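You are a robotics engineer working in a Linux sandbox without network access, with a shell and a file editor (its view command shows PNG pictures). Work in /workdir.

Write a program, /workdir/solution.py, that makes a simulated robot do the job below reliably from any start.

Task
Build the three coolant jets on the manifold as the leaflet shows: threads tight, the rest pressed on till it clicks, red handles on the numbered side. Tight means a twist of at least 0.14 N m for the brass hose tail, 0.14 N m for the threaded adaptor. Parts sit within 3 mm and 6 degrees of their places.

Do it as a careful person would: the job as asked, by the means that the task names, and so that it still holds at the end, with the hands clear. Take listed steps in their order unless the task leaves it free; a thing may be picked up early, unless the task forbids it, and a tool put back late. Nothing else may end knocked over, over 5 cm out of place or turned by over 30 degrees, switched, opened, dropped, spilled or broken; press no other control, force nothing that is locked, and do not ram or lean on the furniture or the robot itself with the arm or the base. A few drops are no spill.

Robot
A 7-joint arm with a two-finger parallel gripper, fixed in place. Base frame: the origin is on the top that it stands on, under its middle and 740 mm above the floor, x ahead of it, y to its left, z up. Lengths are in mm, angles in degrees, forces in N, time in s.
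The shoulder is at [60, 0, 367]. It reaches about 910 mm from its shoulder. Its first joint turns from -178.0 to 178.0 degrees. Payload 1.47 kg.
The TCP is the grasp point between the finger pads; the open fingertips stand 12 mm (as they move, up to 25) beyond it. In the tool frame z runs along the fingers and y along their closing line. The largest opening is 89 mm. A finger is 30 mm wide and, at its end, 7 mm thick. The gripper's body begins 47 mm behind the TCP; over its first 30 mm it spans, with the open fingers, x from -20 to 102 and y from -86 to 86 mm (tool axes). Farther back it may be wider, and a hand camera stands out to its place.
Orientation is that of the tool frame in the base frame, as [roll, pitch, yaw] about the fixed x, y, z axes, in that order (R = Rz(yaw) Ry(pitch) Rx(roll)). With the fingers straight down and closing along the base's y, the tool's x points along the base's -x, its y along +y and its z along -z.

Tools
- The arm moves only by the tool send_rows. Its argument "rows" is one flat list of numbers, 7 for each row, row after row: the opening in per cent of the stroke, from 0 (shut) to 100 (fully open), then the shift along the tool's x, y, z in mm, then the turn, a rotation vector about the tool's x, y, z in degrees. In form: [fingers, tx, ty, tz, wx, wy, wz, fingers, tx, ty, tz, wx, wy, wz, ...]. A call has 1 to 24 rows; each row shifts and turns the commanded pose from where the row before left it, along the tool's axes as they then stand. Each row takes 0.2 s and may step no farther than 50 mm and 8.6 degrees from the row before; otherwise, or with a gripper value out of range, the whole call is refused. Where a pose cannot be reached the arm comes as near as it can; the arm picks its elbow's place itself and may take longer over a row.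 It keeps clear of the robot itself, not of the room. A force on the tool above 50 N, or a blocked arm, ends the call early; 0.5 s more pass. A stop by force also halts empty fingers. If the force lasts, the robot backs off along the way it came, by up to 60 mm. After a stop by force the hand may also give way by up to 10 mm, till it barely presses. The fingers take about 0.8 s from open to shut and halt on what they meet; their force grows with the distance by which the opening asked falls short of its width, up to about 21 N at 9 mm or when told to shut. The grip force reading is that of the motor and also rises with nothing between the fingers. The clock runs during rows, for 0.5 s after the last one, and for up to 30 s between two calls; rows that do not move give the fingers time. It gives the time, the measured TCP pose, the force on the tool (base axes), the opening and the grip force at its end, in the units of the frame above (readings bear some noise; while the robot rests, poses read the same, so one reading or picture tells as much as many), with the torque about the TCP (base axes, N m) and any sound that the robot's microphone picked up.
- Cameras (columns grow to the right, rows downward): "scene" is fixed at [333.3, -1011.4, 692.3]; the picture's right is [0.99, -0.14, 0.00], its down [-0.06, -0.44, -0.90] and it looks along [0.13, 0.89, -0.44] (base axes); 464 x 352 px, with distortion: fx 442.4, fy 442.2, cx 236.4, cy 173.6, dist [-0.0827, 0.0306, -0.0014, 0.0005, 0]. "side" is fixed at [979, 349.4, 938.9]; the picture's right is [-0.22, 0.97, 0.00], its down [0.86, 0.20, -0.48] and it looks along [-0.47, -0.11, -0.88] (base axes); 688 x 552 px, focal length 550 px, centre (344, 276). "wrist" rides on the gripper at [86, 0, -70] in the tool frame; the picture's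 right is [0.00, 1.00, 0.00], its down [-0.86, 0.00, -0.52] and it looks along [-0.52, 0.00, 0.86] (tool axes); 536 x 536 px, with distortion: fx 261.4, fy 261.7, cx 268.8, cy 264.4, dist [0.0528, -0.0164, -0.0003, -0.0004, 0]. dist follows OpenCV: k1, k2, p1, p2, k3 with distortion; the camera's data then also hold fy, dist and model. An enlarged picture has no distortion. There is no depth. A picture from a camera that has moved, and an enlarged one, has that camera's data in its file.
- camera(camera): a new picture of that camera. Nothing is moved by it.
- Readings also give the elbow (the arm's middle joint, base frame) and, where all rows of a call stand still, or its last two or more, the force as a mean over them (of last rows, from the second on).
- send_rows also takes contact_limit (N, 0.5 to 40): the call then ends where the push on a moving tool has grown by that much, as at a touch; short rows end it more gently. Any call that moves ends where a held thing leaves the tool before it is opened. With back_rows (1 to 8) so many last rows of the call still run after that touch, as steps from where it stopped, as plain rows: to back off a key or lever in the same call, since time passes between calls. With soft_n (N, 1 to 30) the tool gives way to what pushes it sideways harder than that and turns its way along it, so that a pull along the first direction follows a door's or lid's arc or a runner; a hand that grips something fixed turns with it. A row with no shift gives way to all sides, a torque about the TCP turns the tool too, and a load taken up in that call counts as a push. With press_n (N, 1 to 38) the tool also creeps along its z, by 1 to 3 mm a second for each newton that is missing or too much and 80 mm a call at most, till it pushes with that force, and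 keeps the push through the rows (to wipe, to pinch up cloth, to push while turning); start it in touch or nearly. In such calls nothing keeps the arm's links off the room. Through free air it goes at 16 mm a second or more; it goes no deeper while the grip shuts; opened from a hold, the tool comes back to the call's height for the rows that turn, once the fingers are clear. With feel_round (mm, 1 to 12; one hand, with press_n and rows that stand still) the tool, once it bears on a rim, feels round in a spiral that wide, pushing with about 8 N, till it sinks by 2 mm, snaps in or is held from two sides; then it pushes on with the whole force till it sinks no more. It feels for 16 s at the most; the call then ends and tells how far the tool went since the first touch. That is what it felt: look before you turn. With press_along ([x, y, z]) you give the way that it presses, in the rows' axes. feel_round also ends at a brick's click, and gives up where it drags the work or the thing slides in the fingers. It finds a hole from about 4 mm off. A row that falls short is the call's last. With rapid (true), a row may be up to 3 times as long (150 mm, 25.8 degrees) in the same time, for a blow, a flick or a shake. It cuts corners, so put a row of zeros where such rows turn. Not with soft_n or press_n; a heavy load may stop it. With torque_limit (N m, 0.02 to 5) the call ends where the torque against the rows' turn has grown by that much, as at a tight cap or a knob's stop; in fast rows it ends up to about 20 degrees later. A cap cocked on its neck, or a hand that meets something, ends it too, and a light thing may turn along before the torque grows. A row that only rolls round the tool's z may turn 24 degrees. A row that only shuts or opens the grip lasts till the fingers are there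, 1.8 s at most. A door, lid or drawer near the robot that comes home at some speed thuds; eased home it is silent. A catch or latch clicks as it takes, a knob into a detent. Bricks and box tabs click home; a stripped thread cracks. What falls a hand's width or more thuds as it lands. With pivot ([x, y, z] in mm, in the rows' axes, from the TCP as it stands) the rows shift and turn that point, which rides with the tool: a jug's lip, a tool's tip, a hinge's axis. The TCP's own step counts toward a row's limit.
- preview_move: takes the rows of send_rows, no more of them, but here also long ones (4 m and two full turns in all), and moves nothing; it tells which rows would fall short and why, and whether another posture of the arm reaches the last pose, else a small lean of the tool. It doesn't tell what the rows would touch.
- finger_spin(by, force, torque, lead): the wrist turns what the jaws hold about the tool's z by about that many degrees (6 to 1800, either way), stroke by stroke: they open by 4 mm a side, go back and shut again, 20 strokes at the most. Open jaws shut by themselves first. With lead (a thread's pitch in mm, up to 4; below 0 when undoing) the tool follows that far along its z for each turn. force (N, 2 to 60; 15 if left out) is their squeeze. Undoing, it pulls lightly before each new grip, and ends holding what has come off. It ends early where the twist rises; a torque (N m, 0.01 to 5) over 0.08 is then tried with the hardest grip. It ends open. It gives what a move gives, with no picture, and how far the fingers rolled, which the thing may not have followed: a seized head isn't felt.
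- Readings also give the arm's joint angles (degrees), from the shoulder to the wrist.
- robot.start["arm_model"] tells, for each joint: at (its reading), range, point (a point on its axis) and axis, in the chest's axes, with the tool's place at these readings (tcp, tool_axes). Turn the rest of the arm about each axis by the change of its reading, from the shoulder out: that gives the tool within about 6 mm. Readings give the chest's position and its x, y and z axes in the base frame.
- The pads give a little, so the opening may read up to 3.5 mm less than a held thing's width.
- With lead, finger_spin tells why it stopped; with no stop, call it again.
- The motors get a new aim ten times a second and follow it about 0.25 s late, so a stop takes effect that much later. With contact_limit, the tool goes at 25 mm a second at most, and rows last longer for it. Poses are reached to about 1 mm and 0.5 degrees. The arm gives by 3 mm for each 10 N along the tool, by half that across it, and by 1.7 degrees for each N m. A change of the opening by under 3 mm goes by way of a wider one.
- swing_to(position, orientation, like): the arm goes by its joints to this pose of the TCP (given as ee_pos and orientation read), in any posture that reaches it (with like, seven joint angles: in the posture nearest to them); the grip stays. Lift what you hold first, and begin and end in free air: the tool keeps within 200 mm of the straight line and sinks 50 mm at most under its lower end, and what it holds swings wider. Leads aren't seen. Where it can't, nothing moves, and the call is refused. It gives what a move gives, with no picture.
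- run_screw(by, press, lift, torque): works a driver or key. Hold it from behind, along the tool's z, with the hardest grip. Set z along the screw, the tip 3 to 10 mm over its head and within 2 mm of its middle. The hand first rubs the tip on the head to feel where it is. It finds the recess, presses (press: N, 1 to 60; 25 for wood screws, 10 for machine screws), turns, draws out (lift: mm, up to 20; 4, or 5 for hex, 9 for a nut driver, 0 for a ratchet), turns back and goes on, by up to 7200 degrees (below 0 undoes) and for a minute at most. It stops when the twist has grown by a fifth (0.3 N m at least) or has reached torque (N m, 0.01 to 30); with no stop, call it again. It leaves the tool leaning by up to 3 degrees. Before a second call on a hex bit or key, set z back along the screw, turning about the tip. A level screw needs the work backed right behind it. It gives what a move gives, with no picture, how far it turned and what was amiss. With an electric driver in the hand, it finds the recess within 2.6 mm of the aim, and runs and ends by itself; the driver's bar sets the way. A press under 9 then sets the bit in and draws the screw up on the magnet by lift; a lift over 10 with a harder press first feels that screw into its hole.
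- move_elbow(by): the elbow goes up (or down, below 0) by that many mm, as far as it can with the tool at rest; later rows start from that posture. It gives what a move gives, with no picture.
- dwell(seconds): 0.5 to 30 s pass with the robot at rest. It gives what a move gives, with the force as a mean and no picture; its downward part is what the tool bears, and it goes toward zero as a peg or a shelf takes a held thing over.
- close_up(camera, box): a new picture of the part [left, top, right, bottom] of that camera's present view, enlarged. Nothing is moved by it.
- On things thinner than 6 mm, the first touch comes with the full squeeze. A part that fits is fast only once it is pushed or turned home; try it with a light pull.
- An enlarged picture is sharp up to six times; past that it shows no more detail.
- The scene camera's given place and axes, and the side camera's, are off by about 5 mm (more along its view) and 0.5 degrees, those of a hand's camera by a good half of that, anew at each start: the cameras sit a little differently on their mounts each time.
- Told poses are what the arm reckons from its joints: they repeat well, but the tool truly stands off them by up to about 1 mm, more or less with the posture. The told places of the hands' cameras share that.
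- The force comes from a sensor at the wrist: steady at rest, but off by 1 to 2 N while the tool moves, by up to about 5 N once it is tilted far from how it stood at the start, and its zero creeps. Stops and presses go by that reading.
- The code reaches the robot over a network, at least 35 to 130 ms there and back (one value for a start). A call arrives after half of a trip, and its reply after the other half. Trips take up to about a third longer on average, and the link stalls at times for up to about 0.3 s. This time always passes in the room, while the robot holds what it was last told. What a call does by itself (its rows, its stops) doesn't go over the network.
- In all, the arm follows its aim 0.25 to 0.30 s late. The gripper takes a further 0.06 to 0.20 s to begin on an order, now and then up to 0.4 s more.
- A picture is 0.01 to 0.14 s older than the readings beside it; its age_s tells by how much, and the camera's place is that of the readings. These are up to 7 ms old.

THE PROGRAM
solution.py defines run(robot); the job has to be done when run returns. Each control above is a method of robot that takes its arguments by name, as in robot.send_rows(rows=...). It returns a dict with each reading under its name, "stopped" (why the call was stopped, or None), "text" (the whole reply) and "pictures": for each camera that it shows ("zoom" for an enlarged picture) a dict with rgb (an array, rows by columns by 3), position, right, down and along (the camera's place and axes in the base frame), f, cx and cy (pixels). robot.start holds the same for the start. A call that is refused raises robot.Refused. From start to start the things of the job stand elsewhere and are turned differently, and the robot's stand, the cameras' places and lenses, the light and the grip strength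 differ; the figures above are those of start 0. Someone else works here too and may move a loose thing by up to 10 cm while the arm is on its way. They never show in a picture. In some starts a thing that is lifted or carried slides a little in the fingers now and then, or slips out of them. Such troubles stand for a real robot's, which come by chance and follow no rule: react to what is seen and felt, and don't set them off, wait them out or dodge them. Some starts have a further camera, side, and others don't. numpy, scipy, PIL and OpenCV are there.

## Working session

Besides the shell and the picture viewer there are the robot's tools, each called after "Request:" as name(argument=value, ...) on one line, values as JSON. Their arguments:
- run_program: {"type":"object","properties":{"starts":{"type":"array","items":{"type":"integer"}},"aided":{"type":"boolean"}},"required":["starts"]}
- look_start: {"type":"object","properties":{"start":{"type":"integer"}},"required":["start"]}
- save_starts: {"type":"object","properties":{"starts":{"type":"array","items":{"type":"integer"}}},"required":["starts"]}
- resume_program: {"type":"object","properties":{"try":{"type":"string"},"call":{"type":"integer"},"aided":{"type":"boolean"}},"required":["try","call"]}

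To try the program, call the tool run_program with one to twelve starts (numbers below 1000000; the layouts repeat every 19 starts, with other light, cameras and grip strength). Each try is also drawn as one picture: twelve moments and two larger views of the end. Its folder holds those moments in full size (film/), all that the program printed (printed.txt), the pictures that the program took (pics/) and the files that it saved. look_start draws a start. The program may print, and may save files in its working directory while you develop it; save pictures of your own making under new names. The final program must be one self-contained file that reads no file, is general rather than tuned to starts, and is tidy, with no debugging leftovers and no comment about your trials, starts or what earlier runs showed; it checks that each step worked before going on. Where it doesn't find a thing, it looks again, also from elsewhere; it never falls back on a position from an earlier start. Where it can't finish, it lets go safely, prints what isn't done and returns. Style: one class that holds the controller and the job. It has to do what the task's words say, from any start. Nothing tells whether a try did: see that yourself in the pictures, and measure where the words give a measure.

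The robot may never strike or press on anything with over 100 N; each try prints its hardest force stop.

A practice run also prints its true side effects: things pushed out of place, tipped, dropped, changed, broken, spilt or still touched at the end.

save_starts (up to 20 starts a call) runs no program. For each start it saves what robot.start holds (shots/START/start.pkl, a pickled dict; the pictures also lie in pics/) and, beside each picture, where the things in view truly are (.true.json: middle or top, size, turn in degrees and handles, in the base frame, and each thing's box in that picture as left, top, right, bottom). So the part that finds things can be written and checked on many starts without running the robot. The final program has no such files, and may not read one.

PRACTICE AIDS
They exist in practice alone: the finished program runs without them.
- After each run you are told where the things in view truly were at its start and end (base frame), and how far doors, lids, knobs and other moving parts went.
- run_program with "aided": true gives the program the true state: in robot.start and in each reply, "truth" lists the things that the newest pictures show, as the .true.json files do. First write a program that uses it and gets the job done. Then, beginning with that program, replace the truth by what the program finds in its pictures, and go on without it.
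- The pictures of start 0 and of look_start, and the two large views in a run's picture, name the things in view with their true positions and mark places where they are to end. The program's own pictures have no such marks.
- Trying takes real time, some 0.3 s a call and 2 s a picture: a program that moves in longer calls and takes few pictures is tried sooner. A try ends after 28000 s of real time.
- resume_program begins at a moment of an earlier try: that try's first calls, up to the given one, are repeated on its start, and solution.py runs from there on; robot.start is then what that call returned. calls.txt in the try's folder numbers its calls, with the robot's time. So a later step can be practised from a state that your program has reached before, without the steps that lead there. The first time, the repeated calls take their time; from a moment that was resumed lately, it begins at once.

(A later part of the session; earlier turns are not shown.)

```bash
cd /workdir; grep -v "^ pick\|^ put\|^ held" runs/023_start65/log.txt | cut -c1-170 | sed 's/  */ /g'
```

```text
== jet 2
press cmd [-0. 0. -1.5] pos [ 0.1 0. -0.1] F [-0.8 0. 2.9] T [-2. -5. -1.] 24.8 heard: snapheard: pop
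press cmd [-0.3 0. -2.8] pos [ 0.1 0. -1.4] F [-0.8 -0.1 3.3] T [-2. -0. -1.] 24.8 
press cmd [-0.5 -0. -4.1] pos [ 0.4 0.1 -1.4] F [-1.3 -0.2 5.3] T [-1. 6. -2.] 24.8 
press cmd [-1.1 -0.1 -5.4] pos [ 0.2 -0.1 -1.6] F [-1.7 0.2 8.5] T [-2. 8. -2.] 24.8 
press cmd [-1.7 0. -6.7] pos [ 0.3 -0.1 -1.6] F [-2.2 0.2 10.4] T [ 1. 11. -3.] 24.8 
press cmd [-2.7 0.2 -8. ] pos [-0.1 -0.2 -1.6] F [-1.6 0.2 11.4] T [ 3. 6. -3.] 24.8 
press cmd [-3.3 0.3 -9.3] pos [-0.1 -0.3 -1.7] F [-1.9 0.4 13.2] T [ 2. 9. -2.] 24.8 
press cmd [ -4. 0.6 -10.6] pos [ 0. 0. -1.8] F [-2.1 -0.1 16.2] T [-2. 9. -2.] 24.8 
press cmd [ -4.8 0.6 -11.9] pos [-0.3 0. -1.8] F [-1.4 -0.1 17.4] T [-3. 5. -1.] 24.8 
press cmd [ -5.1 0.5 -13.2] pos [-0.3 0.1 -1.9] F [-1.6 -0. 19.1] T [-3. 5. -2.] 24.8 
relax cmd [-0.3 0.1 -1.9] pos [-0.6 -0.3 -1.4] F [-0.1 0.4 1.4] T [ 2. -14. -2.] 24.8 
pull cmd [-0.3 0.1 -0.9] pos [-0.4 -0.2 -0.5] F [-0.9 0.1 3. ] T [-2. -9. -3.] 24.8 
pull cmd [-0.3 0.1 0.1] pos [-0.4 -0.3 -0.1] F [-0.4 0.2 0.8] T [ -2. -10. -1.] 24.8 
pull cmd [-0.3 0.1 1.1] pos [-0.4 -0.2 0.8] F [-0.2 0.1 0.1] T [-1. -9. -2.] 24.8 
pull cmd [-0.3 0.1 2.1] pos [-0.5 -0.4 1.6] F [-0.4 0.2 0.1] T [-2. -9. -2.] 24.8 
back cmd [-0.3 0.1 -1.9] pos [-0. -0.1 -0.2] F [-0.7 -0. 3.1] T [-0. -5. -2.] 24.8 
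open cmd [-0.3 0.1 -1.9] pos [-0.1 -0.3 -1.7] F [-0.7 -0. 0.5] T [ -2. -10. -2.] 42.0 
JETS 51-102/0 90-143/0 131-163/0 | 52-103/0 91-144/0 132-164/0 | 52-103/0 91-144/0 132-164/0
== nozzle on jet 3
near cmd [ 0.1 -0.1 9.6] pos [ 0.4 -0.6 9.5] F [-0.4 0. 0.3] T [-2. -6. -3.] 24.8 
press cmd [-0.2 0.1 8.3] pos [-0.3 0.3 9. ] F [-0.3 -0.1 1.5] T [-2. -4. -2.] 24.8 
press cmd [ 0. -0. 7.] pos [ 0.6 -0.4 7.9] F [-0.4 -0. 3.1] T [-2. -4. -2.] 24.8 
press cmd [-0.2 0.2 5.7] pos [0.5 0.1 7.4] F [-0.3 -0.1 3.7] T [-2. -4. -2.] 24.8 
press cmd [-0.4 0.1 4.4] pos [0.3 0.4 5.8] F [-0.3 -0.1 3.5] T [-3. -4. -2.] 24.8 
press cmd [-0.5 -0.1 3.1] pos [ 0.8 -0.2 5.7] F [-0.5 0.1 5.5] T [-2. -4. -2.] 24.8 
press cmd [-0.8 0. 1.8] pos [ 1.1 -0.4 5.5] F [-0.6 -0. 6.8] T [-2. -7. -2.] 24.8 
press cmd [-1.4 0.2 0.5] pos [ 1. -0.2 5.3] F [-0.8 -0.2 8. ] T [-0. -9. -3.] 24.8 
press cmd [-2. 0.2 -0.8] pos [ 1. -0.2 4.7] F [-0.6 -0.1 8.8] T [-2. -6. -2.] 24.8 
press cmd [-2.5 0.2 -2.1] pos [0.1 0.2 4.4] F [-0.5 -0.1 9.2] T [-1. -5. -2.] 24.8 
press cmd [-2.6 0.1 -3.4] pos [ 0.2 -0.2 4.1] F [-0.6 -0.1 10.7] T [-1. -8. -2.] 24.8 
press cmd [-2.8 0.2 -4.7] pos [ 0.8 -0.3 3.4] F [-0.5 -0.1 12. ] T [-4. -7. -3.] 24.8 
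press cmd [-3.2 0.3 -6. ] pos [ 1.1 -0.1 3.2] F [-0.5 -0.1 13.4] T [-2. -4. -2.] 24.8 
press cmd [-3.7 0.3 -7.3] pos [-1. -0. -0.1] F [-0.4 -0. 10.5] T [-2. -4. -3.] 24.8 heard: snap
press cmd [-3.3 0.3 -8.6] pos [ 0.3 -0.2 -0.7] F [-0.6 -0.1 11.5] T [-4. -5. -3.] 24.8 
press cmd [-3.6 0.3 -9.9] pos [ 1. -0. -0.8] F [-0.8 0.1 13.8] T [-5. -4. -3.] 24.8 
press cmd [ -4.2 0.4 -11.2] pos [ 0.5 -0.2 -1. ] F [-0.7 0.1 15.1] T [-6. -7. -3.] 24.8 
relax cmd [ 0.5 -0.2 -1. ] pos [ 0.5 -0.3 -0.5] F [-0.3 -0.1 2.2] T [-5. -9. -2.] 24.8 
pull cmd [ 0.5 -0.2 0. ] pos [ 0.1 0.1 -0.2] F [-0.5 -0.1 0.3] T [-6. -8. -2.] 24.8 
pull cmd [ 0.5 -0.2 1. ] pos [0.5 0.1 0.7] F [-0.4 -0.1 0.4] T [-3. -4. -3.] 24.8 
pull cmd [ 0.5 -0.2 2. ] pos [ 0.5 -0. 1.7] F [-0.4 -0. 0.1] T [-2. -4. -2.] 24.8 
pull cmd [ 0.5 -0.2 3. ] pos [0.6 0.1 2.5] F [-0.5 -0.1 0.3] T [-1. -7. -2.] 24.8 
back cmd [ 0.5 -0.2 -1. ] pos [ 1.2 -0.3 0.4] F [-1.1 0. 3.7] T [-2. 0. -2.] 24.8 
done cmd [-0.1 -0. -0.2] pos [0. 0. 0.] F [-0.4 -0. 0.6] T [-1. -5. -3.] 41.2 
JETS 51-102/0 90-143/0 131-163/0 | 52-103/0 91-144/0 132-164/0 | 52-103/0 91-144/0 132-164/0 152-190/0
== nozzle on jet 1
near cmd [ 0.1 -0. 9.6] pos [ 1.2 -0.2 9.6] F [-0.3 -0.1 0.6] T [-0. -3. -2.] 25.2 
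press cmd [-0.4 0.1 8.3] pos [0. 0.5 8.5] F [-0.2 -0.2 0.6] T [-0. -1. -3.] 25.2 
press cmd [-0.3 -0.1 7. ] pos [-0.1 0.2 7.8] F [-0.4 -0.3 1.7] T [ 0. -2. -2.] 25.2 
press cmd [-0.4 -0.3 5.7] pos [0.3 0.4 6.9] F [-0.7 -0.2 3.4] T [ 1. -2. -2.] 25.2 
press cmd [-0.7 -0.4 4.4] pos [ 0.1 -0.1 6.5] F [-0.8 0.5 4.2] T [ 3. -1. -1.] 25.2 
press cmd [-1. -0. 3.1] pos [0.1 0.2 5.9] F [-1. -0.3 5.9] T [-1. -2. -1.] 25.2 
press cmd [-1.4 -0.2 1.8] pos [0.2 0.1 5.5] F [-1.3 -0. 7.8] T [ 1. -0. -1.] 25.2 
press cmd [-2. -0.1 0.5] pos [0.2 0.1 4.8] F [-2. 0.1 9.3] T [ 3. 1. -1.] 25.2 
press cmd [-2.9 0. -0.8] pos [-0.2 -0.1 4.5] F [-0.7 0.4 9.7] T [ 0. -4. -1.] 25.2 
press cmd [-3. 0.3 -2.1] pos [0.1 0.2 4.2] F [-1.6 -0.1 11.3] T [ 1. -4. -1.] 25.2 
press cmd [-3.7 0.3 -3.4] pos [-0.2 0.3 3.7] F [-0.7 -0.1 13.1] T [-0. -6. 0.] 25.2 
press cmd [-3.8 0.2 -4.7] pos [-0.7 0.3 1.3] F [ 0.4 -0.1 10.6] T [ 0. -4. -2.] 25.2 
press cmd [-3.2 0.1 -6. ] pos [-0.3 0.6 -0.4] F [-0.4 -0.3 10.8] T [-1. -3. -2.] 25.2 heard: snap
press cmd [-3.1 -0.2 -7.3] pos [ 0.1 0.3 -0.6] F [-1.2 0.5 13.9] T [-1. -3. -2.] 25.2 
press cmd [-3.6 0.1 -8.6] pos [ 0.1 0.4 -0.7] F [-1.3 0.1 15.7] T [ 1. -0. -1.] 25.2 
relax cmd [ 0.1 0.4 -0.7] pos [-0.1 0.4 -0.6] F [-0.3 0.2 1.6] T [ 0. -4. -2.] 25.2 
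pull cmd [0.1 0.4 0.3] pos [-0.3 0.4 -0.5] F [-0.1 -0.1 -1.4] T [-1. -4. -2.] 25.2 
pull cmd [0.1 0.4 1.3] pos [-0.1 0.5 -0.4] F [-0.4 -0.2 -5. ] T [-1. -6. -1.] 25.2 
back cmd [ 0.1 0.4 -0.7] pos [ 0.2 0.2 -0.4] F [-1.3 -0.2 0.1] T [ 2. 0. -3.] 25.2 
side cmd [ 0.1 1.4 -0.7] pos [ 0.3 0.5 -0.5] F [-2.5 -1.8 1.2] T [-5. 1. -2.] 25.2 
side cmd [ 0.1 2.4 -0.7] pos [ 0. 0.7 -0.4] F [-1.1 -3. 0.5] T [-9. -4. -2.] 25.2 
side cmd [ 0.1 3.4 -0.7] pos [-0. 1.2 -0.2] F [-1.6 -4.8 0.8] T [-9. -1. 0.] 25.2 
side cmd [ 0.1 4.4 -0.7] pos [ 1.3 4.4 -0.1] F [-0.4 -0.6 0.4] T [-5. -1. -2.] 25.2 heard: pop
back cmd [ 0.1 0.4 -0.7] pos [-0.1 0.3 -0.4] F [-0.2 0.3 0.4] T [ 6. -8. -2.] 25.2 
pull cmd [0.1 0.4 0.3] pos [0. 0.5 0.7] F [-0.4 0.1 1.1] T [ 3. -6. -2.] 25.2 
pull cmd [0.1 0.4 1.3] pos [-0.1 0.4 1.5] F [-0.2 0.2 0.1] T [ 1. -5. -2.] 25.2 
pull cmd [0.1 0.4 2.3] pos [0. 0.5 2.5] F [-0.4 -0.1 0.1] T [ 4. -5. -2.] 25.2 
pull cmd [0.1 0.4 3.3] pos [0. 0.5 3.4] F [-0.4 -0.2 0.2] T [ 1. -5. -2.] 25.2 
back cmd [ 0.1 0.4 -0.7] pos [0.7 0.6 0.6] F [-0.8 -0. 3.6] T [ 0. 0. -2.] 25.2 
press cmd [-0.4 0.2 -2. ] pos [0.4 0.6 0.3] F [-0.4 0.1 4. ] T [ 2. -5. -2.] 25.2 
press cmd [-0.6 0.1 -3.3] pos [ 0.2 0.1 -0.6] F [-0.3 0.1 4.7] T [ 2. -5. -2.] 25.2 
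press cmd [-0.7 0.3 -4.6] pos [ 0.9 0.2 -1. ] F [-0.9 0. 8.2] T [ 3. 1. -2.] 25.2 
press cmd [-1.3 0.3 -5.9] pos [ 1. 0.3 -1.1] F [-0.7 -0.2 9.6] T [-0. -1. -2.] 25.2 
press cmd [-2. 0.2 -7.2] pos [ 1.3 -0.1 -1.2] F [-0.7 0.1 11.3] T [ 4. -4. -1.] 25.2 
press cmd [-2.7 0.4 -8.5] pos [ 0.6 0.1 -1.3] F [-0.4 -0.5 12.9] T [-0. -9. -2.] 25.2 
press cmd [-3. 0.2 -9.8] pos [ 1.1 0.1 -1.4] F [-0.8 -0.2 14.9] T [ 2. -4. -2.] 25.2 
press cmd [ -3.7 0.1 -11.1] pos [ 1.7 -0.4 -1.5] F [-0.8 -0. 18.1] T [ 3. -3. -2.] 25.2 
relax cmd [ 1.7 -0.4 -1.5] pos [ 2.2 -0.6 -0.8] F [-0.6 0.1 2.1] T [ 5. -4. -2.] 25.2 
pull cmd [ 1.7 -0.4 -0.5] pos [ 2.1 -0.5 -0.7] F [-0.5 0.1 1.1] T [ 3. -6. -2.] 25.2 
pull cmd [ 1.7 -0.4 0.5] pos [ 1.7 -0.4 0.6] F [-0.4 -0. 0.9] T [ 2. -4. -2.] 25.2 
pull cmd [ 1.7 -0.4 1.5] pos [ 1.8 -0.5 1.4] F [-0.4 -0.2 0.3] T [ 0. -4. -2.] 25.2 
pull cmd [ 1.7 -0.4 2.5] pos [ 1.8 -0.3 2.5] F [-0.4 -0.2 0.1] T [ 2. -3. -2.] 25.2 
back cmd [ 1.7 -0.4 -1.5] pos [ 2.2 -0.5 0.1] F [-1.1 0. 3.8] T [ 1. 2. -2.] 25.2 
done cmd [0.1 0.2 0.1] pos [0. 0. 0.] F [-0.4 -0.3 0.6] T [ 2. -6. -2.] 41.2 
JETS 52-103/0 91-144/0 132-164/0 152-190/1 | 52-103/0 91-144/0 132-164/0 | 52-103/0 91-144/0 132-164/0 152-190/0
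```

```bash
cd /workdir; ls dev dev/src; wc -l dev/src/*; cat dev/build.sh; cat /tmp/ed.py
```

```text
dev:
__pycache__
build.sh
coarse.py
core.py
lib.py
man0.pkl
man0.py
mans.pkl
mc.py
mock.py
mont.py
rect.py
sol_dev.py
sol_inj.py
src
t_a.py
t_b.py
t_c.py
t_d.py
t_e.py
t_f.py
t_g.py
t_h.py
t_i.py
t_j.py
t_k.py
t_l.py
t_m.py
t_n.py
t_o.py
t_outline.py
t_p.py
t_q.py
t_r.py
t_s.py
t_v.py
tl.py
wrap.py
xp.py

dev/src:
10_head.py
20_shapes.py
30_vision.py
35_parts.py
40_arm.py
50_control.py
60_survey.py
65_map.py
70_job.py
99_run.py
   88 dev/src/10_head.py
  122 dev/src/20_shapes.py
  184 dev/src/30_vision.py
  151 dev/src/35_parts.py
  209 dev/src/40_arm.py
  290 dev/src/50_control.py
  116 dev/src/60_survey.py
  123 dev/src/65_map.py
  434 dev/src/70_job.py
    3 dev/src/99_run.py
 1720 total
cd /workdir; cat dev/src/*.py > dev/core.py; python3 -m py_compile dev/core.py
def sub(f,a,b,n=1):
    t=open(f).read(); assert t.count(a)>=1,(f,a); open(f,'w').write(t.replace(a,b) if n==0 else t.replace(a,b,n))
def between(f,a,b,new):
    t=open(f).read(); i=t.index(a); j=t.index(b,i+1) if b else len(t); open(f,'w').write(t[:i]+new+t[j:])
```

```bash
cd /workdir; cat dev/src/10_head.py dev/src/50_control.py
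```

```text
"""Builds three coolant jets on a manifold. Lengths are in mm, angles in degrees.

A tool pose is (x, y, z, yaw, tilt): the closing line stays level, the hand camera looks toward
yaw, and a positive tilt raises the camera's side of the hand. A thing's pose is the place of its
foot and a rotation whose z runs from the foot to the top.
"""
from itertools import islice
from types import SimpleNamespace as Record

import cv2
import numpy as np
from scipy.optimize import least_squares
from scipy.spatial import ConvexHull
from scipy.spatial.transform import Rotation

UP = np.array([0.0, 0.0, 1.0])
FINGERS_DOWN = np.diag([-1.0, 1.0, -1.0])
STROKE = 89.0
FINGERTIP = 24.8
PORT_PITCH = 70.0
BLOCK_TOP = 36.0
PLATE_TOP = 6.0
STRIP_TOP = 12.0
ELBOW_ROOM = 160.0
LEAST_TILT, MOST_TILT = -42.0, 66.0
LYING_LEAN = 97.0
TRAVEL_FLOOR = 62.0
THREAD_FREE = 6.0
THREAD_DEPTH = 10.0
THREAD_LEAD = 1.33
THREAD_TURN = 1080.0
TIGHT = 0.21
SPIN_STROKE = 120.0
SNAP_DEPTH = 11.5
JOINT = 6.2


class Setback(Exception):
    """A step did not go as planned and has to be taken again."""


# Geometry

def turn(axis, angle):
    """Rotation matrices about a coordinate axis (0, 1 or 2) for one angle or an array of them."""
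    angle = np.radians(angle)
    i, j = (axis + 1) % 3, (axis + 2) % 3
    matrix = np.zeros(np.shape(angle) + (3, 3))
    matrix[..., axis, axis] = 1
    matrix[..., i, i] = matrix[..., j, j] = np.cos(angle)
    matrix[..., j, i] = np.sin(angle)
    matrix[..., i, j] = -np.sin(angle)
    return matrix


def rotvec(vector):
    return Rotation.from_rotvec(vector, degrees=True).as_matrix()


def wrap(angle, period=360.0):
    return (angle + period / 2) % period - period / 2


def heading(vector):
    return np.degrees(np.arctan2(vector[..., 1], vector[..., 0]))


def level(angle):
    """The level unit vector with this heading."""
    return turn(2, angle)[..., 0]


def length(vector):
    return np.linalg.norm(vector, axis=-1)


def unit(vector):
    return vector / np.maximum(length(vector), 1e-9)[..., None]


def tool_axes(pose):
    pose = np.asarray(pose, float)
    return turn(2, pose[..., 3]) @ FINGERS_DOWN @ turn(1, pose[..., 4])


def raised(pose, by):
    return pose + np.array([0, 0, by, 0, 0])


class JetBuilder:
    """Moves the arm, looks, and builds the jets."""

    def __init__(self, robot):
        self.robot = robot
        self.state = robot.start
        self.commanded = self.tcp, self.axes
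        self.opening = 100.0
        self.heard = ""
        told = robot.start["arm_model"]
        self.model = Record(at=np.array(told["at"]), points=np.array(told["point"]), axes=unit(np.array(told["axis"])),
                            limits=np.array(told["range"]) + [4, -4], tcp=np.array(told["tcp"]),
                            tool=Rotation.from_matrix(np.array(told["tool_axes"]).T).as_matrix(),
                            chest=np.array(robot.start["chest position"], float))
        self.shoulder = self.model.chest + self.model.points[0]
        self.lens = make_view(robot.start["pictures"]["wrist"])
        self.mount = Record(place=(self.lens.eye - self.tcp) @ self.axes, axes=self.axes.T @ self.lens.axes)
        self.mount_error = np.zeros(6)
        self.skins = {}
        self.fixtures = []
        self.bounds = []
        self.manifold = self.strip = self.leaflet = None
        self.loose = []
        self.ports = []
        self.grips = {form.name: grips_of(form) for form, _ in STEPS}
        self.bench = None
        self.held = None

    # Moving

    @property
    def tcp(self):
        return np.array(self.state["ee_pos"], float)

    @property
    def axes(self):
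        return Rotation.from_euler("xyz", self.state["orientation"], degrees=True).as_matrix()

    @property
    def joints(self):
        return np.array(self.state["joint angles"], float)

    @property
    def pose(self):
        yaw = heading(self.axes[:, 1]) - 90
        tilt = np.degrees(np.arctan2(-self.axes[:, 2] @ level(yaw), -self.axes[2, 2]))
        expected = self.bearing(self.tcp) + 180 - self.joints[6]
        return np.r_[self.tcp, expected + wrap(yaw - expected), tilt]

    @property
    def holding(self):
        return self.state["finger_gap"] > 7

    def bearing(self, place):
        return heading(place[..., :3] - self.shoulder)

    def radius(self, place):
        return length(place[..., :2] - self.shoulder[:2])

    def call(self, control, **arguments):
        try:
            reply = getattr(self.robot, control)(**arguments)
        except self.robot.Refused as refusal:
            self.commanded = self.tcp, self.axes
            raise Setback(f"{control} was refused: {refusal}") from refusal
        if "ee_pos" in reply:
            self.state = reply
            if reply["stopped"] or "out of reach" in reply["text"] or "press_n" in arguments or control != "send_rows":
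                self.commanded = self.tcp, self.axes
        self.heard += " ".join(line for line in reply["text"].splitlines() if line.startswith("heard"))
        return reply

    def rows(self, poses):
        (place, axes), rows = self.commanded, []
        for pose, following in zip(poses, tool_axes(poses)):
            spin = Rotation.from_matrix(axes.T @ following).as_rotvec(degrees=True)
            rows.append([self.opening, *((pose[:3] - place) @ axes), *spin])
            place, axes = pose[:3], following
        return rows

    def send(self, rows, **options):
        """Sends rows in as many calls as it takes; gives the reason if they were stopped."""
        for first in range(0, len(rows), 24):
            reply = self.call("send_rows", rows=[float(v) for row in rows[first:first + 24] for v in row], **options)
            if reply["stopped"]:
                return reply["stopped"]
        return None

    def still(self, count=1):
        return [[self.opening, 0, 0, 0, 0, 0, 0]] * count

    def move(self, *poses, step=42.0, **options):
        """Goes through poses in straight lines; gives the reason if it was stopped."""
        poses = np.array([self.pose, *poses])
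        poses[1:, 3] -= 360 * round((poses[1, 3] - poses[0, 3]) / 360)
        stopped = self.send(self.rows(in_steps(poses, step, 6.5)) + self.still(2), **options)
        if not stopped:
            self.reckon(poses[-1])
        if self.held and not self.holding:
            raise Setback(f"the {self.held.form.name} slipped out of the fingers")
        return stopped

    def reckon(self, goal):
        """Rows count from the commanded pose: draws the notion of it toward the reading, unless the tool is pushed."""
        axes = tool_axes(goal)
        shift, spin = self.tcp - goal[:3], Rotation.from_matrix(self.axes @ axes.T).as_rotvec(degrees=True)
        pushed = abs(self.state["ft_force"][2]) > 4
        share = 1.0 if length(shift) > 2 + 6 * pushed or length(spin) > 1.5 else 0.3 * (not pushed)
        self.commanded = goal[:3] + share * shift, rotvec(share * spin) @ axes

    def reach(self, *poses, within=2.0, **options):
        """Goes through poses where nothing is to be met, and makes up for a small miss of the last one."""
        for last in (False, False, True):
            stopped = self.move(*poses, **options)
            miss, askew = length(self.tcp - poses[-1][:3]), length(wrap(self.pose[3:] - poses[-1][3:]))
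            if stopped or miss > (3 if last else 12) or askew > (3 if last else 12):
                raise Setback(f"the hand was stopped: {stopped or 'it fell short'}")
            if miss < within and askew < 1.5:
                return
            poses = poses[-1:]

    def set_gap(self, gap):
        self.opening = float(np.clip(100 * gap / STROKE, 0, 100))
        self.send(self.still())

    # Planning ways

    @property
    def built(self):
        return [part for port in self.ports for part in port.parts]

    def obstacles(self, without=()):
        things = [thing for thing in self.loose + self.built if not any(thing is other for other in without)]
        return STAND + self.fixtures + self.bounds + [body for thing in things for body in solids_of(thing)]

    def hand_points(self, gap, load=None):
        """Points on the hand, and on what it holds, in the tool frame."""
        gap = round(gap)
        if gap not in self.skins:
            self.skins[gap] = skin(hand_boxes(gap))
        if load is None:
            return self.skins[gap]
        return np.vstack([self.skins[gap], points_of(load)[::3]])

    def arm_track(self, joints, poses, solids):
        """The joint angles along poses, if the arm can follow them and its links stay clear."""
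        track = follow(self.model, joints, poses)
        if track is None:
            return None
        angles, points = track
        links = points[:, 5, None] + (points[:, 3] - points[:, 5])[:, None] * np.linspace(0, 1, 7)[:, None]
        if distances(links, solids, cap=60).min() < 52 or links[..., 2].min() < 60:
            return None
        elbow = (points[:, 3] - self.shoulder)[:, :2]
        ahead = level(self.bearing(poses))[:, :2]
        astray = length(elbow - ahead * np.maximum((elbow * ahead).sum(1), 0)[:, None])
        return None if astray.max() > max(ELBOW_ROOM, astray[0] + 5) else angles

    def nearest_yaws(self, pose):
        """The pose with its yaw counted in the ways that the last joint may allow."""
        facing = self.bearing(pose) + 180
        offset = wrap(pose[3] - facing)
        offsets = [offset] + ([offset - 360 * np.sign(offset)] if abs(offset) > 150 else [])
        return [np.r_[pose[:3], facing + each, pose[4]] for each in offsets]

    def ways(self, start, goal):
        """Ways from start to goal as lists of poses, the low and direct ones first."""
        def at(pose, z, radius=None):
            place = pose[:3] if radius is None else self.shoulder + level(self.bearing(pose)) * radius
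            return np.r_[place[:2], z, pose[3:]]

        yield [start, goal]
        lowest = max(start[2], goal[2])
        for z in [lowest] + [z for z in (130, 170, 220, 280, 350, 430) if z > lowest + 15]:
            yield [start, at(start, z), at(goal, z), goal]
            first, last = (at(pose, z, np.clip(self.radius(pose), 310, 580)) for pose in (start, goal))
            middle = at((first + last) / 2, z, (self.radius(first) + self.radius(last)) / 2)
            yield [start, at(start, z), first, middle, last, at(goal, z), goal]
            yield [start, first, middle, last, goal]
            if abs(goal[4] - start[4]) > 30:
                yield [start, at(start, z), first, np.r_[middle[:4], 0], np.r_[last[:4], 0], at(goal, z), goal]

    def route(self, goal, onward, margin=14.0):
        """A clear way to a pose, from which the arm can also go on to another."""
        start, solids = self.pose, self.obstacles()
        points = self.hand_points(self.state["finger_gap"], self.held)
        floor = min(TRAVEL_FLOOR, lowest(points, start), lowest(points, goal)) - 4
        for goal in self.nearest_yaws(goal):
            last = [] if onward is None else [np.r_[onward[:3], goal[3] + wrap(onward[3] - goal[3]), onward[4]]]
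            ends = distances(carried(points, np.array([start, goal])), solids, margin)
            needed = ends.min(0) - 2 * (ends.min(0) > 2.5) - 0.01
            tries = 0
            for way in self.ways(start, goal):
                clouds = carried(points, in_steps(np.array(way), 20.0, 10.0))
                if clouds[..., 2].min() < floor or (distances(clouds, solids, margin) < needed).any():
                    continue
                if self.arm_track(self.joints, in_steps(np.array(way + last), 25.0, 10.0), solids) is not None:
                    if self.allowed(way[1:] + last):
                        return way[1:]
                    tries += 1
                    if tries == 2:
                        break
        return None

    def allowed(self, poses):
        """Asks the robot whether it can follow these poses from where it is."""
        dense = in_steps(np.array([self.pose, *poses]), 400.0, 45.0)[:24]
        reply = self.call("preview_move", rows=[float(v) for row in self.rows(dense) for v in row])
        return "would fall short" not in reply["text"]

    def plain_joints(self, pose):
        """Joint angles for a pose with the elbow up, or None if that does not reach it."""
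        bearing = self.bearing(pose)
        seed = np.array([bearing, 10.0, 0, 110, 0, 60, wrap(bearing + 180 - pose[3])])
        track = follow(self.model, seed, pose[None], rounds=14)
        return None if track is None else track[0][0]

    def take_posture(self, bearing):
        """Rises well clear of the work and swings into the elbow-up posture."""
        start, height = self.pose, max([200] + [part.foot[2] + 170 for part in self.built])
        outward = self.shoulder + max(self.radius(start), 360) * level(self.bearing(start))
        for place in (outward, start) if start[2] < height - 10 else ():
            if any(self.go(np.r_[place[:2], z, start[3:]]) for z in np.linspace(height, start[2], 4)[:3]):
                break
        pose = np.r_[(self.shoulder + 400 * level(bearing))[:2], 340, bearing + 180, 10]
        self.call("swing_to", position=pose[:3].tolist(), like=self.plain_joints(pose).tolist(),
                  orientation=Rotation.from_matrix(tool_axes(pose)).as_euler("xyz", degrees=True).tolist())

    def untwist(self):
        """Takes the elbow-up posture again if the arm has wound itself out of it."""
        if abs(self.joints[2]) > 28 or abs(self.joints[4]) > 60:
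            self.take_posture(self.bearing(self.manifold.foot))

    def go(self, goal, onward=None):
        """Travels to a pose if there is a clear way; tells whether there was."""
        way = self.route(goal, onward) if self.plain_joints(goal) is not None else None
        if way:
            self.reach(self.pose, *way)
        return bool(way)

    # Looking

    @property
    def screens(self):
        """The solids that may hide something."""
        return STAND + self.fixtures + [solids_of(part)[0] for part in self.built]

    def eye_at(self, pose):
        return pose[:3] + tool_axes(pose) @ self.mount.place

    def aim(self, view, error):
        """Sets a hand-camera view's place from the tool's and the mount's error."""
        view.eye = view.tcp + view.tool @ (self.mount.place + error[:3])
        view.axes = view.tool @ rotvec(error[3:]) @ self.mount.axes
        return view

    def snap(self, target, half, fingers=True):
        """An enlarged picture of what lies round a point, by the hand's camera from where it is."""
        lens = self.aim(Record(**vars(self.lens), tcp=self.tcp, tool=self.axes), self.mount_error)
        rim = project(lens, target + level(np.arange(0, 360, 30)) * half)
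        size = min(lens.rgb.shape[:2])
        side = np.clip(np.ptp(rim, axis=0).max(), size / 6, size)
        corner = np.clip((rim.min(0) + rim.max(0) - side) / 2, 0, np.array(lens.rgb.shape[1::-1]) - side)
        reply = self.call("close_up", camera="wrist", box=[int(v) for v in (*corner, *(corner + side))])
        view = make_view(reply["pictures"]["zoom"])
        view.tcp, view.tool = self.tcp, self.axes
        self.aim(view, self.mount_error)
        view.free = np.ones(view.rgb.shape[:2], np.float32)
        boxes = hand_boxes(self.state["finger_gap"])
        for box in np.vstack([boxes[:1], boxes[6:]]) if fingers else boxes[:1]:
            corners = np.stack(np.meshgrid(*box.T), -1).reshape(-1, 3) @ view.tool.T + view.tcp
            cv2.fillConvexPoly(view.free, cv2.convexHull(project(view, corners).astype(np.int32)), 0)
        return view

    def look(self, target, half, distance, yaws=None, tilts=(13, 0, 28, -15, 45), ahead=13.0):
        """Brings the camera over a point, which it then sees so far ahead of the tool's line, and takes a picture."""
        if yaws is None:
            yaws = self.bearing(target) + 180 + np.array([0, 45, -45, 90, -90])
        solids, points = self.obstacles(), self.hand_points(self.state["finger_gap"], self.held)
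        for tilt in tilts:
            for yaw in yaws:
                pose = np.array([0, 0, 0, yaw, tilt], float)
                sight = np.array([-np.sin(np.radians(ahead)), 0, np.cos(np.radians(ahead))])
                pose[:3] = target - tool_axes(pose) @ (sight * distance + self.mount.place)
                if (lowest(points, pose) > TRAVEL_FLOOR and distances(carried(points, pose[None]), solids).min() > 20
                        and not blocked(self.eye_at(pose), target[None], self.screens)[0] and self.go(pose)):
                    return self.snap(target, half)
        return None
```

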